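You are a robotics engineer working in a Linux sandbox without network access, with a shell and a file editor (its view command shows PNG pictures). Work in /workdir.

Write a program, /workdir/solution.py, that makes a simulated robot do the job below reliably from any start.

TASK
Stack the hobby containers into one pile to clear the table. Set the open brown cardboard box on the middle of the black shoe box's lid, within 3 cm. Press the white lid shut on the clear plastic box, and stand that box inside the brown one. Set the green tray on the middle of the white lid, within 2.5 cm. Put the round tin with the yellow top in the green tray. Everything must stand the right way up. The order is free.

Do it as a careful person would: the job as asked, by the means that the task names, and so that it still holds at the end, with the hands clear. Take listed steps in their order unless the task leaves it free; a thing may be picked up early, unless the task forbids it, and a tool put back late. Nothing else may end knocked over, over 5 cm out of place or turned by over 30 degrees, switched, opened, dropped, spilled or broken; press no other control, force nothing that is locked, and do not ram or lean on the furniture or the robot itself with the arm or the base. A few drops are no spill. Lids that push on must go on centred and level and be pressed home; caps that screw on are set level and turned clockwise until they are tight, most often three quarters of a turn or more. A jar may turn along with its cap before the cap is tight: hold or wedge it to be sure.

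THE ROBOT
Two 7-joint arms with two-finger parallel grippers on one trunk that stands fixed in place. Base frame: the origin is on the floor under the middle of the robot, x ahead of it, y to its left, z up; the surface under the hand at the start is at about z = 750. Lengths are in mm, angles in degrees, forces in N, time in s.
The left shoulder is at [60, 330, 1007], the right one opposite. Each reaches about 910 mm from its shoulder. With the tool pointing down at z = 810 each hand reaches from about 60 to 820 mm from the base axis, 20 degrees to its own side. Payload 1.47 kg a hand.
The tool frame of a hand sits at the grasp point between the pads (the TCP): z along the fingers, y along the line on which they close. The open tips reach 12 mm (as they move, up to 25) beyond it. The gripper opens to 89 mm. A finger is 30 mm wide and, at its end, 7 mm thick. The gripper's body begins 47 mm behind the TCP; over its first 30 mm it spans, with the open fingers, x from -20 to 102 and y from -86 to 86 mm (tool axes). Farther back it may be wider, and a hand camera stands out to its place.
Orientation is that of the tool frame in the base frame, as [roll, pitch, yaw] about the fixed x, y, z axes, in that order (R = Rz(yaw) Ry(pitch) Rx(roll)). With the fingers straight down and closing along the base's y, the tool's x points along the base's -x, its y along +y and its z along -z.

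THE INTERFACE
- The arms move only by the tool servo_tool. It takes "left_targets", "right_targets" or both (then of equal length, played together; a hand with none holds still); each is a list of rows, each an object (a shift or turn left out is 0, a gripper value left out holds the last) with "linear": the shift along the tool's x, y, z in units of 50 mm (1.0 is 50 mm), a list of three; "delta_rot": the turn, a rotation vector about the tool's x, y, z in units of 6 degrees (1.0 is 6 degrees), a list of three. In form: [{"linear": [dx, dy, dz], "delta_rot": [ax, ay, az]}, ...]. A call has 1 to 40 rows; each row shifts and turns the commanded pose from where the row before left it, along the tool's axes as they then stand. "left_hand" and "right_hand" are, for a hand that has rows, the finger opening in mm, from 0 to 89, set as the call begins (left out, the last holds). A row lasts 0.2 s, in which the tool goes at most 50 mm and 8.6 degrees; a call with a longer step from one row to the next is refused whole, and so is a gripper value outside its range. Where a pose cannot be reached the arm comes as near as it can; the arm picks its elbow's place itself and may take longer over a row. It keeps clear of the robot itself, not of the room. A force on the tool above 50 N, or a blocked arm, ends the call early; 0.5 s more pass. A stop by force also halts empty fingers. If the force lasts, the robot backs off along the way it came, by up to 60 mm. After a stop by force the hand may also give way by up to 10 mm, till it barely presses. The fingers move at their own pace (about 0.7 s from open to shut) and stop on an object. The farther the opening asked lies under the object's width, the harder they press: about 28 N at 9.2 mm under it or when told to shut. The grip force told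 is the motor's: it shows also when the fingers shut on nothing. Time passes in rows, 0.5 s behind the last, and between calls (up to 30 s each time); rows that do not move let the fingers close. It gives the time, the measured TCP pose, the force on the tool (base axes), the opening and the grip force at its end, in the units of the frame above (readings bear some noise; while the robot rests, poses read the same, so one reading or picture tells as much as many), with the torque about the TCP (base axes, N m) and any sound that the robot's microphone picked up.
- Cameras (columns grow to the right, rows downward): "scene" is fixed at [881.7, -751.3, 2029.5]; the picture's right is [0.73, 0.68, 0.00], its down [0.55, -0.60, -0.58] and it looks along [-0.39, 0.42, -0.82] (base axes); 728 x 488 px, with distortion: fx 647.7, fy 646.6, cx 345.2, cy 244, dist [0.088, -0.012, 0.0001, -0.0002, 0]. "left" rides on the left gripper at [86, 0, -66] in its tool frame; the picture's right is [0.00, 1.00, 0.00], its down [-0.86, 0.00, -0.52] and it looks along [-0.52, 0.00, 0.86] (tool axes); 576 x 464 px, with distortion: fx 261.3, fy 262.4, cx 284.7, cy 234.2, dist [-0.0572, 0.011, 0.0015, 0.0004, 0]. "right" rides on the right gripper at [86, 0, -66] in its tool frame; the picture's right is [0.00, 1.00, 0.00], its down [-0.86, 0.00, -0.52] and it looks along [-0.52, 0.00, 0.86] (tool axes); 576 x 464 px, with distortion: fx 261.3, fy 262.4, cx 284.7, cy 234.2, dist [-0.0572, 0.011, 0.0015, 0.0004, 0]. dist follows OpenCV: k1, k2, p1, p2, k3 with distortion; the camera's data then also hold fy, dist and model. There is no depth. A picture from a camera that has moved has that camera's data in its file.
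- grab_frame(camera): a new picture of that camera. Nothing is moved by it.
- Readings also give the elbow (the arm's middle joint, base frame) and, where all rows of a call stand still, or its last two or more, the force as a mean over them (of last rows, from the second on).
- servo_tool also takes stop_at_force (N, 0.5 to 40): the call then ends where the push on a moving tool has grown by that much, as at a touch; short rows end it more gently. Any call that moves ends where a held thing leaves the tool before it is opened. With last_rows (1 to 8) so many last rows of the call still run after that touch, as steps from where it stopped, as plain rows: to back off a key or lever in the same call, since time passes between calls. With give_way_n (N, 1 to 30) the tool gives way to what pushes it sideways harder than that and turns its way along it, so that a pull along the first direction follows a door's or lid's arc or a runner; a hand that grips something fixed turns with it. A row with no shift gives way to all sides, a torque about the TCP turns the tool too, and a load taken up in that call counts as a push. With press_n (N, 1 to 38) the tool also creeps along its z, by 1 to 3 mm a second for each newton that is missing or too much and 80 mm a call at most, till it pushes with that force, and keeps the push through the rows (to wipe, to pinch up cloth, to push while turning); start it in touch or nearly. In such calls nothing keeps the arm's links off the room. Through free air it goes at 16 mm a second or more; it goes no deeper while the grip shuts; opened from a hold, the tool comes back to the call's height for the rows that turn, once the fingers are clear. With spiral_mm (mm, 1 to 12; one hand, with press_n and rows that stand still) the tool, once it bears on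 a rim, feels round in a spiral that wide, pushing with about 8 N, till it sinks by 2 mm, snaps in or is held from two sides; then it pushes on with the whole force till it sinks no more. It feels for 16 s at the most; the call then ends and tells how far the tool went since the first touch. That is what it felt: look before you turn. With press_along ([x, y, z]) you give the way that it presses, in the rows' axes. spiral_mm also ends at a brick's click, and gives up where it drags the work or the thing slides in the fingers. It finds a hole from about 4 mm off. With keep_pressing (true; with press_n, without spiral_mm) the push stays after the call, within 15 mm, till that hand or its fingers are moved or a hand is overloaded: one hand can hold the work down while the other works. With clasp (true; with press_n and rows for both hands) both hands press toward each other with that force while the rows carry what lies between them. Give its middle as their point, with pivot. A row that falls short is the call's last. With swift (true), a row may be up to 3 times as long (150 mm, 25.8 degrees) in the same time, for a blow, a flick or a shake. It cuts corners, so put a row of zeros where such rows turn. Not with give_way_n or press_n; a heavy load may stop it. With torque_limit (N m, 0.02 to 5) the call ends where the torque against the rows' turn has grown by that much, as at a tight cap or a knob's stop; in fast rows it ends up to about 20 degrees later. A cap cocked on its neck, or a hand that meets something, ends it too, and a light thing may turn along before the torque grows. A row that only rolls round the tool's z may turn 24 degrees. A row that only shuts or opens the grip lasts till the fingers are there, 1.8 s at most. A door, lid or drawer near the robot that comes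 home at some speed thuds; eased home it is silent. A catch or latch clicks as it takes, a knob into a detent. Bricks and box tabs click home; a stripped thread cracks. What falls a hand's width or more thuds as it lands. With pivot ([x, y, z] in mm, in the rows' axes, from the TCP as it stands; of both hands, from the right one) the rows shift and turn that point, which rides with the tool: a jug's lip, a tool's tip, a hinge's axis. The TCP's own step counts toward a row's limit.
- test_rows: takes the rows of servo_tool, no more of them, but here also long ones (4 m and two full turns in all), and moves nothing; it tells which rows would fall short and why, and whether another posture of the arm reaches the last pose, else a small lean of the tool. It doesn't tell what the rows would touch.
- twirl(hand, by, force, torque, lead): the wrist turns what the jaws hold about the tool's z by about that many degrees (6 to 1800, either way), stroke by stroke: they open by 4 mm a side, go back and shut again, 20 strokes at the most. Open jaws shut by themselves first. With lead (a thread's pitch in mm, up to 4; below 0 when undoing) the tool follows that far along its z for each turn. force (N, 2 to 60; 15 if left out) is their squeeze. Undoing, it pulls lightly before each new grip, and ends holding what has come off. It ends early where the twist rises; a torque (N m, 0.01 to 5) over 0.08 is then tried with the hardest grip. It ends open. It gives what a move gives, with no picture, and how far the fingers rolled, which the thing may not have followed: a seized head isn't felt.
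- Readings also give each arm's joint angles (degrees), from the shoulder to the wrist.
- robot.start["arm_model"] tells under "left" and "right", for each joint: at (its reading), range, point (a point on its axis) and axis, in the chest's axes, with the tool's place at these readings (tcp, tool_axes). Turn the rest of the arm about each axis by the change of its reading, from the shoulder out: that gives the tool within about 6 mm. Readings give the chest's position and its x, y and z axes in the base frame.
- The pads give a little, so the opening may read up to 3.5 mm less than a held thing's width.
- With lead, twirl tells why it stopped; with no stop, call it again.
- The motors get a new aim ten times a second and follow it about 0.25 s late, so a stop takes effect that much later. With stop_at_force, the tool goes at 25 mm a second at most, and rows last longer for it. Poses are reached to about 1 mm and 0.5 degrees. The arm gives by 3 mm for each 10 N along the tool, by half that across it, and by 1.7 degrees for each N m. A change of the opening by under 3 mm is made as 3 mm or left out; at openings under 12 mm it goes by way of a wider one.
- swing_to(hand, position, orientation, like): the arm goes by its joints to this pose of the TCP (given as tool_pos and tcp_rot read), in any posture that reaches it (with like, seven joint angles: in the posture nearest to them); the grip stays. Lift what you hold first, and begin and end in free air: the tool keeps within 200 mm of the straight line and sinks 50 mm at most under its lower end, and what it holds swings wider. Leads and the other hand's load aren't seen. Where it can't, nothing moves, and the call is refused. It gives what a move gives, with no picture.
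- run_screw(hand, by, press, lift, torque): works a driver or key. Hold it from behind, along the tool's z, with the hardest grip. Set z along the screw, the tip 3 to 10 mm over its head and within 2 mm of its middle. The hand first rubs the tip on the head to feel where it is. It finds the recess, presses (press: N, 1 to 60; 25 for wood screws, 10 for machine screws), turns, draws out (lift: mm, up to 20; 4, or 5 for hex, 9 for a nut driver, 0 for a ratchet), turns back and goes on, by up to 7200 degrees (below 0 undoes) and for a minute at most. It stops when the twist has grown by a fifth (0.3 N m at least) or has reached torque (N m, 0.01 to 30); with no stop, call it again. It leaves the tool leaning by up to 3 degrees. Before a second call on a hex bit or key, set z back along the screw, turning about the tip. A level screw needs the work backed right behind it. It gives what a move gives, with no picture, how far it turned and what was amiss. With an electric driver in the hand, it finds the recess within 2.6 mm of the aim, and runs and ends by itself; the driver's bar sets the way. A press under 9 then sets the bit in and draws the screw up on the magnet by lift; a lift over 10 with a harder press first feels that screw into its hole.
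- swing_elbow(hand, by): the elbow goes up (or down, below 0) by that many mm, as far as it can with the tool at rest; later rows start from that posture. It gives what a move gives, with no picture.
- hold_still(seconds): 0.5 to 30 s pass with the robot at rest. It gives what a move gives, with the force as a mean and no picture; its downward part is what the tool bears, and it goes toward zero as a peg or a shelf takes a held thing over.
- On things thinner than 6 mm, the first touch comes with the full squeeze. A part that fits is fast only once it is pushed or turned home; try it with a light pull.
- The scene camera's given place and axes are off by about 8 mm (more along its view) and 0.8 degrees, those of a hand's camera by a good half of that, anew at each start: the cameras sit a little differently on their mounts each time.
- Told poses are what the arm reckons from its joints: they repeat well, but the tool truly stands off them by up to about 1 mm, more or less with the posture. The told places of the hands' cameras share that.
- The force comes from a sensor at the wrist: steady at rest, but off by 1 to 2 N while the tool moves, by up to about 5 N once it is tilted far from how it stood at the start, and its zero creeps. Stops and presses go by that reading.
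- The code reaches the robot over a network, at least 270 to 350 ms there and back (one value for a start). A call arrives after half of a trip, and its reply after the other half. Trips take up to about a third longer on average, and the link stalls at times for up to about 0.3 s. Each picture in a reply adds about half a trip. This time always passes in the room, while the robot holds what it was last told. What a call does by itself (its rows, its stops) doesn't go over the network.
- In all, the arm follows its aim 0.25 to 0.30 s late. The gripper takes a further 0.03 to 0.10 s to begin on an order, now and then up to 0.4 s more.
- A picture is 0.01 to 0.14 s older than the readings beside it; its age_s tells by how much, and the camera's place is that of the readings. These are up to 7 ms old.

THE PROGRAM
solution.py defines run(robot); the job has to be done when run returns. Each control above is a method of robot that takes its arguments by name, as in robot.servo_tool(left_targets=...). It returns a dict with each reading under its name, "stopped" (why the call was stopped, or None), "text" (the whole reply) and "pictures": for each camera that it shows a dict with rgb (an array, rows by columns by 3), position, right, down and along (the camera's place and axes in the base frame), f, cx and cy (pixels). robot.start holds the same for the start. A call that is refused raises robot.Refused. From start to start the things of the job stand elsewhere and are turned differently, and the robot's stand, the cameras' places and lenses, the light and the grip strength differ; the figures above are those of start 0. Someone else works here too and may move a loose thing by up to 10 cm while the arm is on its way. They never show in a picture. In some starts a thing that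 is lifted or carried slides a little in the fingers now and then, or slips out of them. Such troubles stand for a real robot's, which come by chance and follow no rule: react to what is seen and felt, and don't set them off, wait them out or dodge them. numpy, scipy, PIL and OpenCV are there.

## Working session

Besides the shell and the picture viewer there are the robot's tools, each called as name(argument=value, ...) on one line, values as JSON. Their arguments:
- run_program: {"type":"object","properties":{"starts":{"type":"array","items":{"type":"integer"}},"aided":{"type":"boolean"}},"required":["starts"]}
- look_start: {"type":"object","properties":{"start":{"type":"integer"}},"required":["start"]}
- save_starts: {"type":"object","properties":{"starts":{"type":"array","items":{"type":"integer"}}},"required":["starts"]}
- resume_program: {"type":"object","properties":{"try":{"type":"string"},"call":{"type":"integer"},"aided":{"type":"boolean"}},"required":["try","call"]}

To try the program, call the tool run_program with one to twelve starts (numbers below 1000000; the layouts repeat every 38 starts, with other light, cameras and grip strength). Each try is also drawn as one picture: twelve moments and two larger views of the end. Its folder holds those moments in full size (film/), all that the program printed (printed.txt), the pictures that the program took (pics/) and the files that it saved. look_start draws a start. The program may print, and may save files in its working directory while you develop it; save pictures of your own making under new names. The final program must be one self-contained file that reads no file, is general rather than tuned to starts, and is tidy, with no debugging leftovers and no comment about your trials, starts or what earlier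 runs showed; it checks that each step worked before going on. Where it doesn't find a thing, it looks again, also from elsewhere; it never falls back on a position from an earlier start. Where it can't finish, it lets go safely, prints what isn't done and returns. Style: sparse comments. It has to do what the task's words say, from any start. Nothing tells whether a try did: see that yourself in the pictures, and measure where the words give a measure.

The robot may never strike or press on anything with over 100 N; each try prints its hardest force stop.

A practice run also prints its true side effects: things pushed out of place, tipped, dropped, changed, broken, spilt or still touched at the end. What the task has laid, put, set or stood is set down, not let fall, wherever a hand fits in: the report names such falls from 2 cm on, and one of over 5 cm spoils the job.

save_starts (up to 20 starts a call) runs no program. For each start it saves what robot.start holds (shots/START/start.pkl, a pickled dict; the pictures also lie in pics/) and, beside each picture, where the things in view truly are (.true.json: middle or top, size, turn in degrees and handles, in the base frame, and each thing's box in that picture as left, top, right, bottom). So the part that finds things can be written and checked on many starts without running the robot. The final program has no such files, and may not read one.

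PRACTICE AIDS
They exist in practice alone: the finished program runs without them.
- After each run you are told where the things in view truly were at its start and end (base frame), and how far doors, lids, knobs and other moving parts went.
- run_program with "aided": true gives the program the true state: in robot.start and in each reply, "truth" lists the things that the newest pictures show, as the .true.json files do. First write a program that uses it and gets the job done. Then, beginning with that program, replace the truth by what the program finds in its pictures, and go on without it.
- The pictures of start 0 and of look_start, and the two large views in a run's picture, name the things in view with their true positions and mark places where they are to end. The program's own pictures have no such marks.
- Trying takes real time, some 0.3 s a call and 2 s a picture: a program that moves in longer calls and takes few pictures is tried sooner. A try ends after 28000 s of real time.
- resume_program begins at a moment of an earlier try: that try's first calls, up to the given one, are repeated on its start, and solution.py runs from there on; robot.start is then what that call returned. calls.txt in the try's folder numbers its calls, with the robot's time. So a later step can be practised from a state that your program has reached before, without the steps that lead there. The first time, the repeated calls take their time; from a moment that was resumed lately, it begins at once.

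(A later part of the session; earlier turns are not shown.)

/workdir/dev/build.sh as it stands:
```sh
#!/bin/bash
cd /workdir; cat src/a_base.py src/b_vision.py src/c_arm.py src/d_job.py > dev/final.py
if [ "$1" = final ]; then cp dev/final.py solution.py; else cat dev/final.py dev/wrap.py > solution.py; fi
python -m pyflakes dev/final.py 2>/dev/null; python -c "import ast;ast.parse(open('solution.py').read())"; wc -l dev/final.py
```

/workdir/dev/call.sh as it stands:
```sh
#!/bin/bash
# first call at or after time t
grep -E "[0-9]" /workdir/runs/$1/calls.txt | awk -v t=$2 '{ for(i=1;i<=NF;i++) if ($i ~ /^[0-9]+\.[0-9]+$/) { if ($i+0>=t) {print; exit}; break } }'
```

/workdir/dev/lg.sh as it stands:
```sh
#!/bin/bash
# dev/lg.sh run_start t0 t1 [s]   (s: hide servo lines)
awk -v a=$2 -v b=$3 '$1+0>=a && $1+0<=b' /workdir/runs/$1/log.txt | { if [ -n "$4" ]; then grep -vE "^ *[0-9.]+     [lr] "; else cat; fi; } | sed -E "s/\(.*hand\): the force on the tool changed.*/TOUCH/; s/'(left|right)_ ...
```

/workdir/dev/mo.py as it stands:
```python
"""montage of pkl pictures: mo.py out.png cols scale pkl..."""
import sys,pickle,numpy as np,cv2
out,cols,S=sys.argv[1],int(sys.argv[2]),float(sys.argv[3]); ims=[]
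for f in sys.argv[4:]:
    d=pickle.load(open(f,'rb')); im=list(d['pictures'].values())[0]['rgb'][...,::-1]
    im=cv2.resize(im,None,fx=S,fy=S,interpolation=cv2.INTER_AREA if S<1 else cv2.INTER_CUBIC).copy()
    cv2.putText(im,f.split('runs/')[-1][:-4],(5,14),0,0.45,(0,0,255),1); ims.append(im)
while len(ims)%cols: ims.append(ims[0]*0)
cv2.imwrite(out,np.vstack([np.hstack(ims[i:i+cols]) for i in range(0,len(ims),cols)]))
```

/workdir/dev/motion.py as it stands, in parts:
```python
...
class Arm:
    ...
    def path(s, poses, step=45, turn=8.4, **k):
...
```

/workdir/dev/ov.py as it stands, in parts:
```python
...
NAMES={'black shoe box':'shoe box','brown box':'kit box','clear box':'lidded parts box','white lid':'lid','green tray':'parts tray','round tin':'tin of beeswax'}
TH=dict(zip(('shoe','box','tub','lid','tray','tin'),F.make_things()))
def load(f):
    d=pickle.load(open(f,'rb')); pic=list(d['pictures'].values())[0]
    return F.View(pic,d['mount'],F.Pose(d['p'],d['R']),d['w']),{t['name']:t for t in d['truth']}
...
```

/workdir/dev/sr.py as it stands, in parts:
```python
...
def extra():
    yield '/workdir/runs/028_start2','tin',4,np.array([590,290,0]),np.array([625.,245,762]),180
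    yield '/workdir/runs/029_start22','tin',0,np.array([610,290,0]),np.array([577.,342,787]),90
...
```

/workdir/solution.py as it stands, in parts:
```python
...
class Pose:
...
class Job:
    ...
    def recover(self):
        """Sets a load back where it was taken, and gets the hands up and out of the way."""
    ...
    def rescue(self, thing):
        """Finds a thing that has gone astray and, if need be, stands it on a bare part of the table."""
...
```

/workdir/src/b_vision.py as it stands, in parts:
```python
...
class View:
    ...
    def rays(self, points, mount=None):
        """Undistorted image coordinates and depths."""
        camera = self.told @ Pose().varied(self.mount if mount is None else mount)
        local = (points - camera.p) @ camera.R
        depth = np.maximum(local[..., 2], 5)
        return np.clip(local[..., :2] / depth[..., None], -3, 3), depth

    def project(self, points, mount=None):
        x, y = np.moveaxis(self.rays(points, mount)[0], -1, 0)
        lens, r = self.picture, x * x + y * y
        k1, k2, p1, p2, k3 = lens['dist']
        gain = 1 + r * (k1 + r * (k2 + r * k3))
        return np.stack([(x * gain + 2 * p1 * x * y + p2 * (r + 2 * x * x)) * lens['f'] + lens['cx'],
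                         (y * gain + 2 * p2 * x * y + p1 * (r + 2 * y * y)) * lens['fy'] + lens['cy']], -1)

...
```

```bash
cd /workdir && python dev/sum.py 068; dev/lg.sh 068_start206 225 330 | grep -v SEARCH | head -70
```

```text
206: S(480,66,928 t17/17 e1) N L4.2 L2.9 338 Stopped enough
 225.2 r 12 [467.7, -28.7, 1169.9] [179.9, 0.2, 113.7] F [-0.1, -0.4, 0.2] w 88.9 
 232.6 r 15 [340.8, -450.9, 1099.5] [179.9, 0.0, 0.1] F [-0.2, -0.1, 0.1] w 88.9 
 235.7 l 11 [482.5, 66.3, 1140.6] [179.9, 0.0, 77.9] F [0.2, 0.4, -0.5] w 88.9 
 240.2 l 15 [484.3, 63.1, 1141.5] [-180.0, 0.0, -32.5] F [0.3, 0.4, -0.1] w 88.9 
 244.7 l 15 [478.2, 61.7, 1140.1] [-179.9, 0.1, -141.9] F [0.1, 0.3, -0.1] w 88.9 
 244.7 FOLLOW 4 sightings clear box 0.82 [440.6, 99.5, 871.5] y179.6 t0.0 ERR [-0.6, 0.5, 0.0] 0.6 (true t0)
 244.7 SURVEY white lid misses 0 [480.0, 65.8, 927.5] y156.4 t17.4 ERR [1.0, -0.2, -0.4] 0.4 (true t17)
 252.5 l 18 [341.0, 450.4, 1100.2] [179.8, 0.2, -0.3] F [0.0, 0.3, 0.1] w 88.9 
 256.0 r 13 [482.3, 66.0, 1112.4] [-179.7, 0.0, 43.0] F [-0.5, -0.4, 0.2] w 88.9 
 256.0 SEE 6 inspect white lid 0.95 [479.4, 65.9, 927.5] y156.1 t17.0 ERR [0.4, -0.4, -0.4] 0.1 (true t17)
 256.0 PLAN white lid left [0.0, 42.5, 38.0] head -25.2 tilt 0.0
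 261.1 r 13 [341.5, -450.9, 1099.9] [-180.0, -0.3, -0.1] F [-0.2, -0.3, 0.6] w 88.9 
 264.3 l 11 {h: 26.0} [507.1, 51.8, 1130.7] [-167.4, 11.5, -23.7] F [-0.1, 0.5, 0.0] w 25.5 
 264.3 SEE 7 confirm white lid 1.00 [479.5, 66.6, 925.9] y156.6 t16.9 ERR [0.3, 0.5, -2.0] 0.6 (true t17)
 267.7 l 6 [504.4, 90.0, 989.9] [-168.4, 12.7, -23.5] F [0.2, 0.2, -0.1] w 25.5 
 267.7 SEE 8 confirm white lid 0.99 [480.1, 67.0, 926.2] y156.4 t17.4 ERR [0.6, 1.0, -1.7] 0.4 (true t17)
 270.2 l 2 [504.5, 87.2, 989.9] [-167.2, 12.2, -23.7] F [-0.1, 0.0, 0.5] w 25.5 
 271.7 l 3 {'saf': 3} [502.6, 91.3, 980.1] [-167.8, 11.9, -23.8] F [0.1, 0.4, 0.0] w 25.5 
 273.7 l 8 {'saf': 2} [502.6, 92.9, 973.4] [-167.7, 12.4, -23.7] F [0.0, 0.4, 0.6] w 25.5 row 5 TOUCH
 276.2 l 4 {'press_n': 3, h: 0.0} [502.4, 92.8, 973.4] [-167.7, 12.4, -23.7] F [0.38, 0.22, 3.51] w 12.0 
 276.2 TRACK 9 take white lid 0.94 [480.5, 66.8, 926.2] y-23.5 t17.4 ERR [0.6, 1.9, -1.7] 0.5 (true t17)
 278.6 l 4 [502.2, 93.0, 983.6] [-167.6, 12.4, -23.7] F [0.1, 0.2, -0.3] w 12.0 
 280.1 l 3 [502.1, 93.2, 1028.7] [-167.6, 12.4, -23.7] F [0.3, -0.1, -0.4] w 12.0 
 282.3 l 6 [436.1, 60.4, 1027.3] [179.7, -0.2, -0.2] F [0.0, 0.2, -0.3] w 12.0 
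 282.3 TRACK 10 put white lid 0.91 [436.4, 17.4, 986.0] y-0.2 t1.3 ERR [0.4, 0.6, -2.5] -0.2 (true t1)
 282.3 FOLLOW 10 put clear box 0.87 [439.3, 99.8, 871.5] y179.6 t0.0 ERR [-0.3, 1.2, -0.0] 0.6 (true t0)
 285.7 l 9 [436.0, 145.9, 1027.8] [-178.7, 0.0, -0.3] F [0.1, 0.1, -0.3] w 12.0 
 288.0 l 7 {'saf': 4} [435.8, 145.7, 994.6] [-179.0, -0.4, -0.8] F [0.1, 0.0, -0.1] w 12.0 
 291.6 l 17 {'saf': 1} [435.9, 146.4, 972.2] [-179.3, 0.0, -0.3] F [0.1, 0.1, -0.2] w 12.0 row 14 TOUCH
 293.4 l 3 {h: 20.0} [436.1, 146.4, 972.4] [-179.3, 0.0, -0.3] F [-0.01, 0.12, 0.03] w 20.0 
 295.1 l 4 [436.2, 145.8, 1009.5] [-179.4, 0.0, -0.3] F [0.1, 0.3, -0.1] w 20.0 
 295.1 LETGO
 298.3 l 10 [340.3, 449.8, 1102.5] [-179.5, 0.0, 0.0] F [0.0, 0.5, 0.0] w 20.0 
 302.2 r 14 [437.0, 107.1, 1116.3] [-179.9, -0.1, 49.2] F [-0.5, -0.5, -0.1] w 88.9 
 302.2 SEE 11 inspect white lid 1.00 [435.5, 103.1, 931.3] y-0.4 t6.7 ERR [0.8, -1.2, -0.3] -0.4 (true t9)
 305.2 r 7 {h: 0.0} [326.6, 103.3, 991.3] [180.0, 0.0, 89.5] F [-0.4, -0.2, 0.2] w 0.0 
 307.7 r 8 {'saf': 3} [326.5, 103.9, 952.1] [180.0, 0.0, 89.5] F [-0.3, -0.5, 0.1] w 0.0 
 311.0 r 12 {'saf': 8} [349.2, 103.5, 952.0] [-180.0, 0.0, 89.9] F [-0.7, -0.3, 0.3] w 0.0 
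 313.2 r 6 [326.0, 104.4, 992.0] [-180.0, 0.0, 89.5] F [-0.3, -0.3, 0.3] w 0.0 
 313.2 NUDGE (0, -1)
 315.5 r 7 [437.5, 106.7, 1114.7] [179.7, 0.3, 49.5] F [-0.5, -0.3, 0.0] w 0.0 
 315.5 SEE 12 inspect white lid 0.93 [447.9, 100.5, 924.0] y-1.1 t1.7 ERR [1.0, -0.7, -0.5] -0.1 (true t0)
 318.3 r 6 {h: 0.0} [447.3, 101.2, 996.5] [-179.9, -0.5, 88.7] F [-0.3, -0.5, 0.6] w 0.0 
 319.8 r 3 [447.9, 100.1, 975.4] [-180.0, 0.4, 88.6] F [-0.3, -0.3, 0.3] w 0.0 
 322.8 r 13 {'saf': 2} [448.4, 100.5, 961.1] [180.0, 0.3, 88.6] F [-0.5, -0.6, 0.9] w 0.0 row 10 TOUCH
 322.8 LEVEL 4.2
 325.3 r 8 {'press_n': 20} [448.8, 102.4, 960.1] [179.4, -0.1, 89.1] F [-1.54, -3.17, 16.48] w 0.0 
 327.9 r 8 {'press_n': 30} [449.3, 103.5, 958.7] [179.1, -0.2, 89.1] F [-2.11, -4.94, 27.85] w 0.0 ['heard: snap']
```

```bash
cd /workdir && grep -l "SURVEY round tin.*true t1[0-9][0-9]" runs/*/log.txt; grep -l "SURVEY round tin.*true t[5-9][0-9])" runs/*/log.txt; cat dev/e24.py; for r in $(grep -l "SURVEY round tin.*true t\(1[0-9][0-9]\|[5-9][0-9])\)" runs/*/log.txt | cut -d/ -f2 | cut -d_ -f1 | sort -u); do echo "== $r"; python dev/sum.py $r | grep -i tin | sed -E 's/.*([0-9]+ tin (slipped|was))/\1/' | cut -c1-600; done
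```

```text
runs/032_start2/log.txt
runs/033_start8/log.txt
runs/033_start4/log.txt

# ======== harness: drop things on the way, then let the program cope
import time as _time
_rng=np.random.default_rng(int(_time.time()*1000)%2**31)
_P=dict(box=0.15,tub=0.5,lid=0.7,tray=0.3,tin=0.8)
_done=set(); _carry=Job.carry
def _dropcarry(job,arm,end):
    t=arm.load; n=[k for k in _P if getattr(job,k) is t][0]
    if n in _done or _sys._getframe(1).f_code.co_name!='put': return _carry(job,arm,end)
    _done.add(n)
    if _rng.random()>_P[n]: return _carry(job,arm,end)
    start=arm.reachable(arm.tool.at_height(end.p[2])); arm.move(arm.tool+12*UP,step=4); arm.move(start,step=25)
    way=arm.between(start,end,20); arm.move(way[int(len(way)*_rng.uniform(0.2,0.999))],step=30)
    ang=_rng.uniform(10,55)*(np.sign(arm.held.p[1]) if t is not job.tin else _rng.choice([-1,1]))
    if t in (job.box,job.tub): ang*=0.6
    lift=abs(np.sin(np.radians(ang)))*t.half[1]*(1.2 if t is not job.tin else 0.8)
    arm.move(arm.tool+lift*UP); arm.move(Pose(arm.tool.p,arm.tool.R@rot('x',ang)))
    arm.unload(); arm.grip(min(89,arm.opening+12)); arm.servo(STILL*5)
    arm.move(Pose(arm.tool.p+40*UP,down(heading(arm.tool.R))),opening=89)
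    raise t.setback('was DROPPED')
Job.carry=_dropcarry
== 032
4 tin slipped out. S(528,378,749 t3/0 e3) 1424 tin is no longer where it was seen. 1445 tin is no longer where it was seen. 1466 tin is no longer where it was seen. 1487 tin is no longer where it was seen. 1509 tin is no longer where it was seen. 1531 tin is no longer where it was seen. 1552 tin is no longer where it was seen. 1573 tin is no longer where it was seen. 1594 tin is no longer where it was seen. 1617 tin is no longer where it was seen. 1638 tin is no longer where it was seen. 1648 Stopped too many tries
== 033
5 tin was DROPPED. S(362,52,895 t77/90 e169) R(l29 l37 c18 >0) 649 tin is not free to be gripped. S(502,124,909 t84/90 e5) R(l131 l44 c32 >0) 742 tin is not free to be gripped. S(500,122,907 t87/90 e4) R(l92 l42 c24 >0) 823 tin is not free to be gripped. S(499,122,907 t86/90 e4) R(l221 l57 c108 >0) 932 tin is not between fingers. 970 left arm did not get through. 1012 left arm did not get through. S(471,105,908 t82/90 e6) R(l143 l42 c18 >0) 1076 tin is not free to be gripped. S(471,101,909 t86/90 e3) R(l44 l42 c20 >0) 1133 tin is not free to be gripped. 1149 left arm did not get through. S(471
9 tin was DROPPED. S(492,225,751 t2/0 e2) 450 The pile is complete.
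1 tin was DROPPED. S(415,36,947 t13/14 e4) R(l114 l13 c17 >0) S(392,350,751 t3/0 e1) 1024 The pile is complete.
3 tin was DROPPED. S(578,556,748 t1/0 e3) 832 The pile is complete.
9 tin was DROPPED. S(703,163,804 t94/180 e1551) R(l89 l56 c15 >0) 603 tin is not free to be gripped. 800 left arm did not get through. 998 left arm did not get through. 1198 left arm did not get through. 1397 left arm did not get through. 1595 left arm did not get through. S(710,166,801 t95/180 e1548) R(l35 l58 c15 >0) 1875 tin is not between fingers. S(764,-563,755 t10/180 e2207) R(r85 l22 c14 >0) 2150 tin is not between fingers. 2363 left arm did not get through. S(890,-282,795 t138/180 e1976) R(r613 l50 c60 >39) 2653 tin is not between fingers. S(893,-295,791 t139/180 e1987) R(r590 l49 c60 
```

```bash
cd /workdir && python dev/sum.py 032 | grep "^2:" | cut -c1-1500; grep -n "SURVEY round tin\|tin slipped" runs/032_start2/log.txt | cut -c1-200; grep -n "CAL" runs/032_start2/log.txt | cut -c1-120; wc -l runs/032_start2/calls.txt
```

```text
2: S(604,-100,779 t170/170 e2) R(r35 l66 c0 >70) S(458,-151,755 t4/3 e1) 805 tub has been pushed out of its place. S(484,-416,750 t1/0 e1) 840 box has been pushed out of its place. S(411,461,750 t0/0 e1) 888 box slipped out. S(411,458,750 t0/0 e1) N L4.7 L3.5 1098 tray slipped out. S(698,-144,748 t1/0 e3) 1178 tin is not where it was. S(625,244,771 t179/180 e3) R(l400 l24 c14 >90) 1244 tin slipped out. S(595,291,770 t180/180 e5) R(l400 l25 c14 >90) 1306 tin slipped out. S(593,299,770 t180/180 e5) R(l326 l45 c14 >90) 1374 tin slipped out. S(528,378,749 t3/0 e3) 1424 tin is no longer where it was seen. 1445 tin is no longer where it was seen. 1466 tin is no longer where it was seen. 1487 tin is no longer where it was seen. 1509 tin is no longer where it was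 seen. 1531 tin is no longer where it was seen. 1552 tin is no longer where it was seen. 1573 tin is no longer where it was seen. 1594 tin is no longer where it was seen. 1617 tin is no longer where it was seen. 1638 tin is no longer where it was seen. 1648 Stopped too many tries
263:1205.2 SURVEY round tin misses 1 [624.9, 243.8, 771.4] y85.0 t179.2 ERR [1.1, 0.7, -2.6] 0.0 (true t180)
277:1244.5 SAY Trying again: the round tin slipped out.
290:1272.1 SURVEY round tin misses 0 [594.8, 291.1, 769.7] y102.9 t179.7 ERR [2.7, 1.5, -4.3] 0.0 (true t180)
303:1306.7 SAY Trying again: the round tin slipped out.
316:1335.6 SURVEY round tin misses 0 [592.8, 299.3, 770.1] y-105.0 t179.5 ERR [2.6, 1.2, -3.9] 0.0 (true t180)
330:1374.4 SAY Trying again: the round tin slipped out.
343:1403.8 SURVEY round tin misses 0 [527.7, 377.7, 749.1] y-19.9 t3.4 ERR [2.6, -1.0, -1.0] 0.0 (true t0)
833 runs/032_start2/calls.txt
```

```bash
cd /workdir && grep -n "LETGO\|PLAN" runs/066_start200/log.txt | tail -5; T=$(grep "SEE .* inspect green tray" runs/066_start200/log.txt | tail -1 | awk '{print $1}'); echo $T; python dev/res.py 066_start200 $T 'box,tub,lid,tray'; cat > dev/e27.py <<'EOF'
_yel=yellowness; _S=[1]
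def yellowness(*a): return _S[0]*_yel(*a)
_job0=_job
def _work(job):
    t=job.tin; t.pose=t.pose or Pose([600,230,750])
    for k in range(4):
        _S[0]=-1 if k%2==0 else 1
        t.astray=True; print('ROUND',k)
        for n in range(7):
            try: job.rescue(t)
            except Setback as e: print('Trying again',e); job.recover()
            if not t.astray: break
        t.misses=0
Job.work=_work
EOF
cat dev/e27.py >> solution.py
```

```text
113: 194.1 LETGO
139: 234.5 PLAN green tray right [-0.0, -43.5, 29.0] head -0.0 tilt 0.0
158: 265.0 LETGO
166: 274.8 PLAN round tin left [0.0, 0.0, 20.5] head 44.1 tilt 0.0
185: 307.1 LETGO
267.3
1459 dev/final.py
135 267.3 s servo_tool
```

resume_program(try="066_start200", call=135, aided=true)

```text
start 200: the program ran to its end; ended at 984 s after 295 calls; force stops 0; side effects: wax tin tipped; picture: runs/069_start200/film.png
truly, at the start (base frame, mm): kit box middle [419.0, 485.0, 768.0], turned -150.0 degrees; box lid middle [490.0, 50.0, 852.0], turned 0.0 degrees; lidded parts box middle [387.0, -351.0, 780.0], turned 112.0 degrees; kit box top [419.0, 485.0, 751.0], turned -150.0 degrees; parts tray middle [712.0, -219.0, 758.0], turned 0.0 degrees; lid middle [560.0, -180.0, 763.0], turned -90.0 degrees; tin of beeswax middle [607.0, 227.0, 762.0], turned -149.0 degrees; parts tray top [712.0, -219.0, 751.0], turned 0.0 degrees; shoe box middle [490.0, 50.0, 808.0], turned 0.0 degrees
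truly, at the end (base frame, mm): kit box middle [491.0, 50.0, 888.0], turned 180.0 degrees; box lid middle [491.0, 50.0, 852.0], turned 0.0 degrees; lidded parts box middle [490.0, 57.0, 902.0], turned -179.0 degrees; parts tray middle [490.0, 57.0, 948.0], turned 1.0 degrees; lid middle [490.0, 57.0, 931.0], turned 1.0 degrees; tin of beeswax middle [446.0, 287.0, 787.0], turned -77.0 degrees; parts tray top [490.0, 57.0, 941.0], turned 1.0 degrees
ROUND 0
Trying again the round tin is not free to be gripped
Trying again the round tin is not free to be gripped
Stopped the round tin is not to be seen
```

```bash
cd /workdir && python dev/sum.py 069
```

```text
200: 276 ROUND 0 S(606,226,775 t178/0 e2) R(l332 l46 c14 >90) S(409,47,890 t79/90 e266) x R(l263 l39 c46 >0) 552 Trying again tin is not free to be gripped S(393,54,907 t82/90 e266) R(l581 l8 c153 >39) 801 Trying again tin is not free to be gripped 979 Stopped tin is not to be seen
```

```bash
cd /workdir && dev/lg.sh 069_start200 300 560 s | cut -c1-150 | head -50; python dev/mo.py /tmp/a.png 3 0.8 runs/069_start200/s00[89]_*.pkl runs/069_start200/s01[0-3]_*.pkl
```

```text
 301.6 SEARCH 3 round tin 1.00 [606.2, 225.9, 775.2] y-148.1 t177.7 ERR [1.7, 0.8, 1.2] 0.0 (true t0)
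 301.6 FOLLOW 4 sightings green tray 0.75 [486.3, 52.9, 939.0] y2.0 t0.0 ERR [-2.8, -4.0, -1.0] 0.0 (true t0)
 301.6 SURVEY round tin misses 0 [606.2, 225.9, 775.2] y-148.1 t177.7 ERR [1.7, 0.8, 1.2] 0.0 (true t0)
 320.6 OPTION left 332 lean 45.7 cost 14.0 land 90.0 lean 45.0 [463.6, 283.7, 790.0] z 990.0
 320.6 CAN True
 353.7 LETGO
 366.9 SEARCH 8 round tin 0.52 [435.7, 288.5, 785.2] y-79.2 t85.6 ERR [-3.2, 2.2, -0.9] 0.0 (true t90)
 382.1 SEARCH 11 round tin 0.69 [385.7, 52.0, 935.9] y90.9 t90.8 ERR [217.7, -99.8, 148.7] 0.0 (true t90)
 394.4 SEARCH 14 round tin 0.65 [385.9, 47.3, 894.8] y87.2 t100.7 ERR [222.7, -101.0, 105.5] 0.0 (true t90)
 394.4 SEARCH 11 round tin 0.62 [360.6, 59.3, 884.8] y-140.3 t38.9 ERR [201.0, -141.8, 107.1] 0.0 (true t90)
 411.8 SEARCH 17 round tin 0.54 [388.1, 53.6, 898.2] y100.7 t94.7 ERR [217.0, -97.2, 110.2] 0.0 (true t90)
 429.7 SEARCH 20 round tin 0.47 [300.8, -329.3, 841.8] y174.4 t140.6 ERR [568.5, -272.5, 45.6] 0.0 (true t90)
 444.2 SEARCH 23 round tin 0.50 [718.6, -511.2, 781.8] y-47.7 t68.6 ERR [841.5, 97.0, -0.8] 0.0 (true t90)
 459.4 SEARCH 26 round tin 0.50 [458.5, 281.7, 786.8] y-76.3 t90.5 ERR [7.9, -1.0, -0.3] 0.0 (true t90)
 474.5 SEARCH 29 round tin 0.52 [443.3, 302.4, 801.9] y-78.7 t81.9 ERR [-13.7, 12.5, 16.6] 0.0 (true t90)
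 491.0 SEARCH 32 round tin 0.66 [483.5, 115.0, 908.8] y-157.9 t39.1 ERR [168.5, -1.0, 131.1] 0.0 (true t90)
 503.6 SEARCH 35 round tin 0.46 [492.7, 126.0, 935.6] y-175.6 t65.9 ERR [178.1, 6.9, 153.5] 0.0 (true t90)
 503.6 SEARCH 32 round tin 0.59 [388.1, 11.8, 952.6] y70.0 t76.5 ERR [252.5, -129.7, 168.4] 0.0 (true t90)
 521.2 SEARCH 38 round tin 0.58 [394.0, 48.6, 922.4] y78.7 t83.4 ERR [223.2, -92.7, 136.8] 0.0 (true t90)
 521.2 FOLLOW 15 sightings green tray 1.00 [488.4, 56.0, 939.0] y1.2 t0.0 ERR [-0.6, -0.9, -1.0] -0.8 (true t0)
 521.2 SURVEY round tin misses 0 [409.4, 47.3, 890.3] y87.2 t79.3 ERR [222.7, -101.0, 105.5] 0.0 (true t90)
 540.8 OPTION left 118 lean 54.3 cost 19.3 land 0.0 lean 25.0 [461.2, 299.7, 775.2] z 1046.2
 540.8 TEST left hand would fall short: row 5, 6, 7, 8, 9, 10, 11 (row 5: the arm would meet the robot's body; short by 122.0 mm and 0.0 degrees; anot
 540.8 CAN False
 540.8 OPTION left 263 lean 39.3 cost 46.5 land 0.0 lean 40.0 [461.9, 299.5, 783.7] z 1048.4
 540.8 CAN True
 552.7 SAY Trying again the round tin is not free to be gripped
 556.1 LETGO
```

View /tmp/a.png

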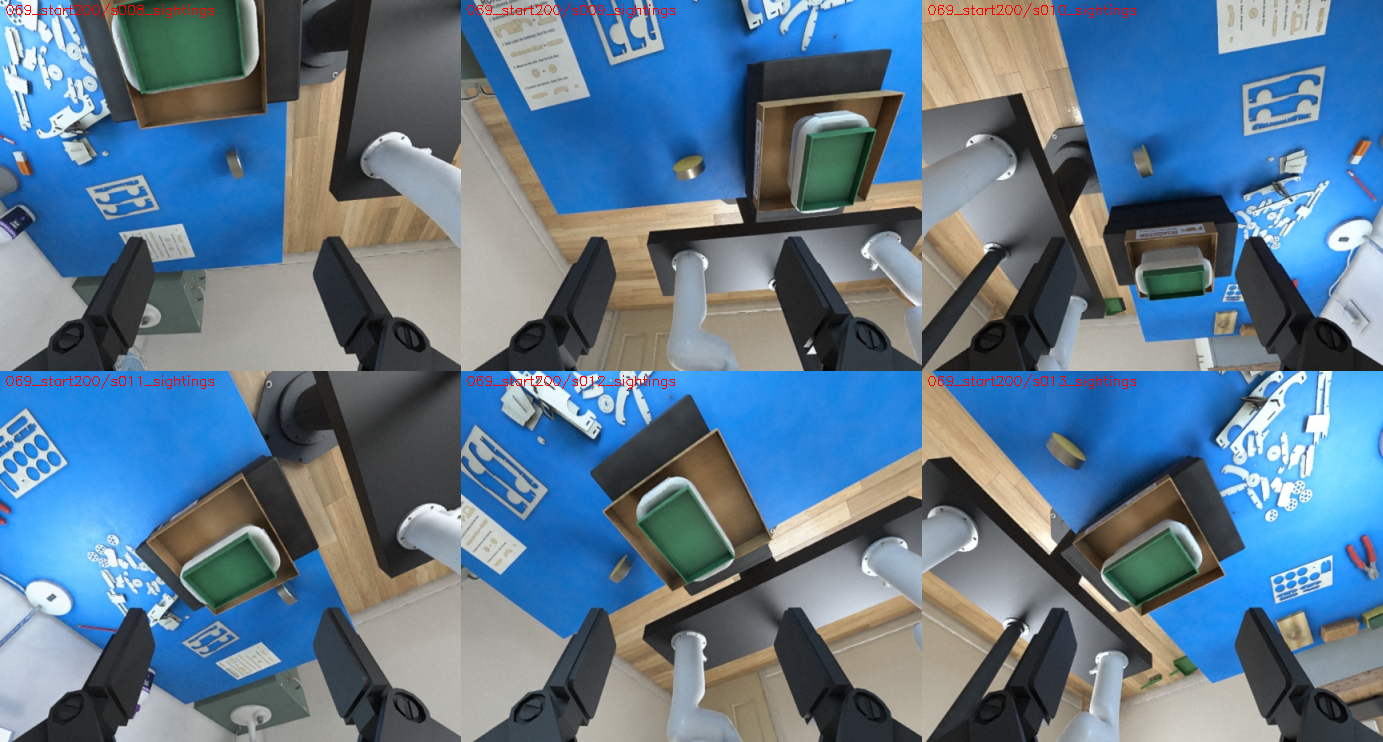

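```bash
cd /workdir && cat dev/t14.py; cat dev/ov.py; cat dev/mo.py; grep -c "SEARCH .* round tin" runs/*/log.txt | grep -v ":0"
```

```text
"""far-search hit rate over seeds; argv: variant"""
import sys; sys.path.insert(0,'/workdir/dev')
from t12 import *
from final import Rotation,Pose,UP,TABLE,sample,agreement
def search(thing, views, middle, spread, seed, var):
    random = np.random.default_rng(seed)
    middles = middle + np.multiply(spread, random.uniform(-1, 1, (32000, 3)))
    if 'L' in var:
        middles[:,2]=np.where(random.random(len(middles))<0.6, TABLE+random.uniform(0.4*thing.height,1.1*thing.half.min(),len(middles)),middles[:,2])
    votes = sum(thing.hint(sample(view.rgb, view.project(middles))).astype(float) for view in views)
    middles = middles[np.argsort(-(votes + 1.5 * random.random(len(votes))) * (middles[:, 2] > TABLE)*((middles[:,0]>240)|('X' not in var)))[:6000]]
    angles = random.uniform(0, 360, middles.shape)
    angles[:, 1] = random.normal(random.choice([0, 0, 40, 65, 90, 115, 140, 180, 180], len(angles)), 10)
    turns = Rotation.from_euler('zxz', angles, degrees=True)
    for keep, reach in zip(np.geomspace(400, 3, 14).astype(int), np.geomspace(14, 1.2, 14)):
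        brood = max(1, min(200, 3000 // len(middles)))
        parents = np.repeat(np.arange(len(middles)), brood)
        steps = reach * random.uniform(0.2, 1.2, (len(parents), 1)) * random.normal(size=(2, len(parents), 3))
        steps[:, ::brood] = 0
        middles = middles[parents] + 0.7 * steps[0]
        turns = Rotation.from_rotvec(steps[1] / thing.half.mean()) * turns[parents]
        scores = (agreement(thing, views, middles, turns.as_matrix(), reach)).reshape(-1, brood)
        order = np.argsort(-scores.max(1))
        chosen = order * brood + scores.argmax(1)[order]
        if 'N' in var:
            chosen=chosen[:2000]; xy=middles[chosen,:2].astype(np.float32)
            rivals=np.tril(np.linalg.norm(xy[:,None]-xy,axis=2)<np.max(spread)/5,-1).sum(1)
            chosen=chosen[np.argsort(-(scores.ravel()[chosen]-0.5*np.minimum(rivals/keep*4,1)),kind='stable')]
        middles, turns = middles[chosen[:keep]], turns[chosen[:keep]]
    return scores.max(), Pose(middles[0], turns[0].as_matrix()).back(thing.height / 2)
def more():
    d='/workdir/runs/037_start1'
    yield d,'tub',[0,1,2],0,np.array([365,-487,860.]),np.array([330,-619,780.]),180
    yield d,'tub',[56,57,58],0,np.array([430,-450,860.]),np.array([330,-619,780.]),180
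    yield d,'tub',[122,123,124],0,np.array([375,-479,860.]),np.array([384,-450,791.]),81
if __name__=='__main__':
  C=[c for c in [*more(),*allcases()] if np.linalg.norm((c[4]-c[5])[:2],np.inf)<330 and c[5][2]>750]
  C=[c for c in C if not (c[1] in('tray','tin') and c[6]<20) and not (c[1]=='lid' and c[6]<20) and c[5][2]<980]
  for var in sys.argv[1:]:
    out=[]; t0=time.time(); tot=0
    for d,n,fk,nk,mid,ct,tilt in C:
        t=TH[n]; far=V(d,fk); h=0
        if n=='tub':
            ps=[p for p in (F.locate(v,TH['lid'],[((600,0,750.),(500,800))],None,0.8) for v in far) if p]
            for v in far*bool(ps): v.hide(ps[0]@TH['lid'].body,5)
        for seed in range(3):
            s,p=search(t,far,mid,(330,330,120),seed,var); h+=np.linalg.norm(p@[0,0,t.height/2]-ct)<40
        out.append('%s%d:%d'%(n,tilt,h)); tot+=h
    print(var,tot,'/',3*len(C),'%.1fs'%((time.time()-t0)/3/len(C)),' '.join(out),flush=True)
"""overlay: python dev/ov.py out.png pkl name [truth|fit]"""
import sys,pickle
sys.path.insert(0,'/workdir/dev')
import numpy as np,cv2
import final as F
NAMES={'black shoe box':'shoe box','brown box':'kit box','clear box':'lidded parts box','white lid':'lid','green tray':'parts tray','round tin':'tin of beeswax'}
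TH=dict(zip(('shoe','box','tub','lid','tray','tin'),F.make_things()))
def load(f):
    d=pickle.load(open(f,'rb')); pic=list(d['pictures'].values())[0]
    return F.View(pic,d['mount'],F.Pose(d['p'],d['R']),d['w']),{t['name']:t for t in d['truth']}
def truepose(th,tr):
    t=tr[NAMES[th.name]]; c=np.array(t['centre'],float); c[2]-=t['size'][2]/2
    if th.name=='black shoe box': c[2]=750
    return F.Pose(c,F.rot('z',t['yaw']))
def draw(v,th,pose,S=2,im=None):
    if im is None:
        im=cv2.resize(v.picture['rgb'][...,::-1],None,fx=S,fy=S,interpolation=cv2.INTER_CUBIC).copy()
        m=cv2.resize(v.free,None,fx=S,fy=S,interpolation=cv2.INTER_NEAREST)==0
        im[m]=(im[m]*0.6).astype(np.uint8)
    e=v.edges(th,pose,4); mis=v.misfit(pose,e); uv=v.project(pose@e[0])
    for p,q,d,m in zip(uv,e[1],e[3],mis):
        cv2.circle(im,tuple(((p+.5)*S).astype(int).tolist()),1,(0,255,0) if d and abs(m)<1.5 else (0,0,255),-1)
        if d and abs(m)>=1.5: cv2.circle(im,tuple(((q+.5)*S).astype(int).tolist()),1,(0,255,255),-1)
    return im
if __name__=='__main__':
    ims=[]
    for a in sys.argv[2:]:
        f,n=a.split(':')[:2]; v,tr=load(f); th=TH[n]; p=truepose(th,tr)
        sl=getattr(F,a.split(':')[2]) if a.count(':')>1 else None
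        if sl: p=F.fit(th,p,[v],sl)
        print(f,n,p.p.round(1),round(p.yaw,1),round(p.tilt,1),round(v.match(th,p),2))
        ims.append(draw(v,th,p,1.5 if len(sys.argv)>3 else 2))
    while len(ims)>1 and len(ims)%2: ims.append(ims[0]*0)
    cv2.imwrite(sys.argv[1],ims[0] if len(ims)==1 else np.vstack([np.hstack(ims[i:i+2]) for i in range(0,len(ims),2)]))
"""montage of pkl pictures: mo.py out.png cols scale pkl..."""
import sys,pickle,numpy as np,cv2
out,cols,S=sys.argv[1],int(sys.argv[2]),float(sys.argv[3]); ims=[]
for f in sys.argv[4:]:
    d=pickle.load(open(f,'rb')); im=list(d['pictures'].values())[0]['rgb'][...,::-1]
    im=cv2.resize(im,None,fx=S,fy=S,interpolation=cv2.INTER_AREA if S<1 else cv2.INTER_CUBIC).copy()
    cv2.putText(im,f.split('runs/')[-1][:-4],(5,14),0,0.45,(0,0,255),1); ims.append(im)
while len(ims)%cols: ims.append(ims[0]*0)
cv2.imwrite(out,np.vstack([np.hstack(ims[i:i+cols]) for i in range(0,len(ims),cols)]))
runs/032_start2/log.txt:8
runs/033_start4/log.txt:40
runs/033_start5/log.txt:2
runs/033_start6/log.txt:4
runs/033_start7/log.txt:18
runs/033_start8/log.txt:275
runs/039_start32/log.txt:2
runs/039_start36/log.txt:4
runs/062_start22/log.txt:2
runs/066_start207/log.txt:2
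runs/069_start200/log.txt:47
```

```bash
cd /workdir && cat > dev/e28.py <<'EOF'
_yel=yellowness; _S=[1]
def yellowness(*a): return _S[0]*_yel(*a)
_s2=search
def search(t,views,m,s,*a):
    if isinstance(s,tuple):
        r=_s2(t,views,np.array(_TR['tin of beeswax']['centre']),15); return 1.0,r[1]
    r=_s2(t,views,m,s); return max(r[0],0.8),r[1]
def _work(job):
    t=job.tin; t.pose=t.pose or Pose([600,230,750])
    for k in range(2):
        _S[0]=-1 if k%2==0 else 1
        t.astray=True; print('ROUND',k)
        for n in range(4):
            try: job.rescue(t)
            except Setback as e: print('Trying again',e); job.recover()
            if not t.astray: break
        t.misses=0
Job.work=_work
EOF
cat > dev/rt.sh <<'EOF'
#!/bin/bash
# rt.sh run_start extra.py : resume just after the tray was placed
cd /workdir; T=$(grep "SEE .* inspect green tray" runs/$1/log.txt | tail -1 | awk '{print $1}'); python dev/res.py $1 $T 'box,tub,lid,tray'; [ -n "$2" ] && cat $2 >> solution.py; true
EOF
chmod +x dev/rt.sh; dev/rt.sh 066_start200 dev/e28.py
```

```text
1459 dev/final.py
135 267.3 s servo_tool
```

resume_program(try="066_start200", call=135, aided=true)

```text
start 200: the program ran to its end; ended at 547 s after 120 calls; force stops 0; side effects: none; picture: runs/070_start200/film.png
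truly, at the start (base frame, mm): kit box middle [419.0, 485.0, 768.0], turned -150.0 degrees; box lid middle [490.0, 50.0, 852.0], turned 0.0 degrees; lidded parts box middle [387.0, -351.0, 780.0], turned 112.0 degrees; kit box top [419.0, 485.0, 751.0], turned -150.0 degrees; parts tray middle [712.0, -219.0, 758.0], turned 0.0 degrees; lid middle [560.0, -180.0, 763.0], turned -90.0 degrees; tin of beeswax middle [607.0, 227.0, 762.0], turned -149.0 degrees; parts tray top [712.0, -219.0, 751.0], turned 0.0 degrees; shoe box middle [490.0, 50.0, 808.0], turned 0.0 degrees
truly, at the end (base frame, mm): kit box middle [490.0, 50.0, 888.0], turned 180.0 degrees; box lid middle [490.0, 50.0, 852.0], turned 0.0 degrees; lidded parts box middle [489.0, 57.0, 902.0], turned -179.0 degrees; parts tray middle [489.0, 57.0, 948.0], turned 2.0 degrees; lid middle [489.0, 57.0, 931.0], turned 1.0 degrees; tin of beeswax middle [415.0, 261.0, 762.0], turned 146.0 degrees; parts tray top [489.0, 57.0, 941.0], turned 2.0 degrees
ROUND 0
Trying again the round tin slipped out
ROUND 1
complete
```

```bash
cd /workdir; python dev/sum.py 070; grep "SEARCH" runs/070_start200/log.txt | cut -c1-130
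```

```text
200: 276 ROUND 0 S(606,227,775 t175/0 e2) R(l362 l46 c14 >90) 342 Trying again tin slipped out S(556,268,747 t0/180 e4) 370 ROUND 1 S(555,269,769 t180/180 e6) R(l304 l25 c14 >90) S(446,416,785 t88/90 e4) R(l69 l29 c14 >0) S(413,260,751 t4/0 e1) 539 complete
 289.1 SEARCH 0 round tin 0.99 [606.8, 226.7, 777.0] y-0.2 t172.6 ERR [1.7, 0.9, 3.1] 0.0 (true t0)
 301.6 SEARCH 3 round tin 1.00 [606.1, 226.7, 775.2] y150.3 t174.6 ERR [1.8, 0.6, 1.2] 0.0 (true t0)
 358.1 SEARCH 8 round tin 0.62 [555.0, 270.7, 771.6] y160.0 t178.7 ERR [-0.9, -1.9, -2.4] 0.0 (true t180)
 370.5 SEARCH 11 round tin 0.61 [556.0, 268.3, 770.7] y171.5 t179.7 ERR [2.0, -2.1, -3.3] 0.0 (true t180)
 382.2 SEARCH 14 round tin 0.69 [557.9, 270.2, 750.7] y-120.7 t5.2 ERR [0.9, -0.6, 0.6] 0.0 (true t180)
 394.6 SEARCH 17 round tin 0.65 [554.9, 269.2, 768.9] y-38.2 t179.5 ERR [0.6, -2.6, -5.1] 0.0 (true t180)
 455.9 SEARCH 22 round tin 0.54 [458.3, 394.7, 785.6] y-148.1 t93.5 ERR [-1.8, 3.4, -3.1] 0.0 (true t90)
 468.8 SEARCH 25 round tin 0.54 [458.0, 395.5, 785.4] y-152.8 t91.8 ERR [-1.7, 2.6, -2.9] 0.0 (true t90)
 527.2 SEARCH 30 round tin 1.00 [413.6, 260.0, 776.0] y-62.8 t175.4 ERR [-0.2, 1.2, 2.0] 0.0 (true t0)
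 539.5 SEARCH 33 round tin 1.00 [414.9, 260.3, 774.6] y-99.4 t176.4 ERR [0.3, 1.1, 0.7] 0.0 (true t0)
```

```bash
cd /workdir && dev/lg.sh 070_start200 320 348 | cut -c1-170; cat > dev/crop.py <<'EOF'
"""crop.py out name pkl...: crops round the true thing"""
import sys; sys.path.insert(0,'/workdir/dev')
from ov import *
ims=[]
for f in sys.argv[3:]:
    v,tr=load(f); c=np.array(tr[NAMES[TH[sys.argv[2]].name]]['centre'],float)
    uv=v.project(c[None])[0]; r=70*v.picture['f']/v.rays(c[None])[1][0]
    M=np.array([[100/r,0,100-uv[0]*100/r],[0,100/r,100-uv[1]*100/r]])
    im=cv2.warpAffine(v.picture['rgb'][...,::-1],M,(200,200),flags=cv2.INTER_CUBIC)
    cv2.putText(im,f.split('runs/')[-1][:17].replace('start',''),(3,12),0,0.4,(0,0,255),1); ims.append(im)
while len(ims)%6: ims.append(ims[0]*0)
cv2.imwrite(sys.argv[1],np.vstack([np.hstack(ims[i:i+6]) for i in range(0,len(ims),6)]))
EOF
grep "SEARCH .* round tin" runs/032_start2/log.txt runs/033_start4/log.txt | cut -c1-140 | head -16; python dev/crop.py /tmp/a.png tin runs/070_start200/s00[89]_* runs/070_start200/s01[0-3]_* runs/070_start200/s02[2-7]_*
```

```text
 320.3 r 12 [340.1, -450.4, 1100.6] [179.8, 0.1, 0.3] F [0.3, 0.0, 0.3] w 88.4 
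 320.3 OPTION left 362 lean 46.4 cost 14.0 land 90.0 lean 45.0 [469.1, 275.0, 790.0] z 965.0
 320.3 CAN True
 326.0 l 15 {h: 89.0} [560.2, 259.9, 829.0] [172.6, -45.9, -24.6] F [0.5, 2.3, 1.9] w 88.4 
 327.3 l 2 [559.4, 258.9, 828.9] [172.6, -45.9, -24.6] F [0.4, 2.0, 1.8] w 88.4 
 331.9 l 19 {'saf': 3} [604.8, 227.7, 776.0] [172.5, -45.9, -24.0] F [0.5, 2.2, 2.2] w 88.4 
 333.6 l 3 {h: 60.0} [604.6, 227.6, 776.3] [172.5, -45.9, -24.0] F [0.68, 2.13, 2.42] w 76.0 
 335.2 l 4 [604.7, 227.7, 788.2] [172.5, -45.9, -24.0] F [0.1, 2.1, 0.6] w 76.0 
 338.6 l 13 [605.1, 227.8, 965.4] [172.4, -45.9, -24.5] F [0.4, 1.9, 0.7] w 76.0 
 342.4 l 22 [475.6, 273.1, 965.8] [179.5, 40.8, -1.4] F [0.5, 0.3, -0.8] w 59.5 row 15 (left hand): the held thing left the tool; the commanded ['heard: thud']
 342.4 SAY Trying again the round tin slipped out
 344.0 l 3 {h: 89.0} [475.6, 273.1, 965.7] [179.5, 40.9, -1.5] F [-0.23, 0.05, -1.03] w 88.4 
 346.1 l 6 [524.8, 272.4, 1023.3] [179.5, 40.9, -1.5] F [-0.2, 0.0, -0.8] w 88.4 
 346.1 LETGO
runs/032_start2/log.txt:1192.8 SEARCH 78 round tin 0.91 [625.3, 243.6, 771.4] y-36.4 t179.2 ERR [1.1, 0.8, -2.6] 0.0 (true t180)
runs/032_start2/log.txt:1205.2 SEARCH 81 round tin 0.90 [625.2, 243.6, 747.4] y85.0 t0.8 ERR [1.1, 0.7, -2.6] 0.0 (true t180)
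runs/032_start2/log.txt:1259.6 SEARCH 86 round tin 0.86 [594.9, 291.9, 770.7] y-112.4 t179.3 ERR [2.0, 1.0, -3.3] 0.0 (true t180)
runs/032_start2/log.txt:1272.1 SEARCH 89 round tin 0.74 [594.8, 291.1, 769.7] y102.9 t179.7 ERR [2.7, 1.5, -4.3] 0.0 (true t180)
runs/032_start2/log.txt:1323.1 SEARCH 94 round tin 0.86 [593.2, 300.2, 746.6] y54.0 t0.7 ERR [1.6, 0.8, -3.4] 0.0 (true t180)
runs/032_start2/log.txt:1335.6 SEARCH 97 round tin 0.74 [592.7, 299.5, 746.1] y-105.0 t0.5 ERR [2.6, 1.2, -3.9] 0.0 (true t180)
runs/032_start2/log.txt:1391.0 SEARCH 102 round tin 1.00 [527.1, 377.4, 751.9] y-25.6 t5.4 ERR [2.2, -1.5, 1.9] 0.0 (true t0)
runs/032_start2/log.txt:1403.8 SEARCH 105 round tin 1.00 [526.9, 378.8, 773.0] y-19.9 t176.6 ERR [2.6, -1.0, -1.0] 0.0 (true t0)
runs/033_start4/log.txt: 608.4 SEARCH 87 round tin 0.60 [374.1, 65.6, 914.9] y-48.7 t41.1 ERR [136.0, 58.9, 14.0] 0.0 (true t90)
runs/033_start4/log.txt: 620.6 SEARCH 90 round tin 0.62 [338.6, 51.7, 900.0] y-81.7 t103.0 ERR [152.7, 72.3, -12.7] 0.0 (true t90)
runs/033_start4/log.txt: 666.4 SEARCH 95 round tin 0.59 [522.5, -7.5, 878.2] y-105.9 t77.8 ERR [-26.9, 140.8, -29.3] 0.0 (true t90)
runs/033_start4/log.txt: 683.9 SEARCH 98 round tin 0.39 [510.4, -28.2, 883.6] y143.1 t138.1 ERR [-7.0, 154.3, -35.3] 0.0 (true t90)
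runs/033_start4/log.txt: 700.3 SEARCH 101 round tin 0.54 [497.3, 132.0, 902.3] y-7.4 t70.1 ERR [2.2, -11.4, -3.6] 0.0 (true t90)
runs/033_start4/log.txt: 712.4 SEARCH 104 round tin 0.74 [502.2, 124.2, 909.3] y-5.3 t83.5 ERR [-2.1, -4.0, 0.7] 0.0 (true t90)
runs/033_start4/log.txt: 757.0 SEARCH 109 round tin 0.67 [239.2, 82.0, 807.3] y66.0 t143.3 ERR [256.0, 36.5, -112.3] 0.0 (true t90)
runs/033_start4/log.txt: 770.4 SEARCH 112 round tin 0.38 [232.9, 61.5, 798.4] y-105.4 t81.4 ERR [282.2, 55.0, -109.9] 0.0 (true t90)
```

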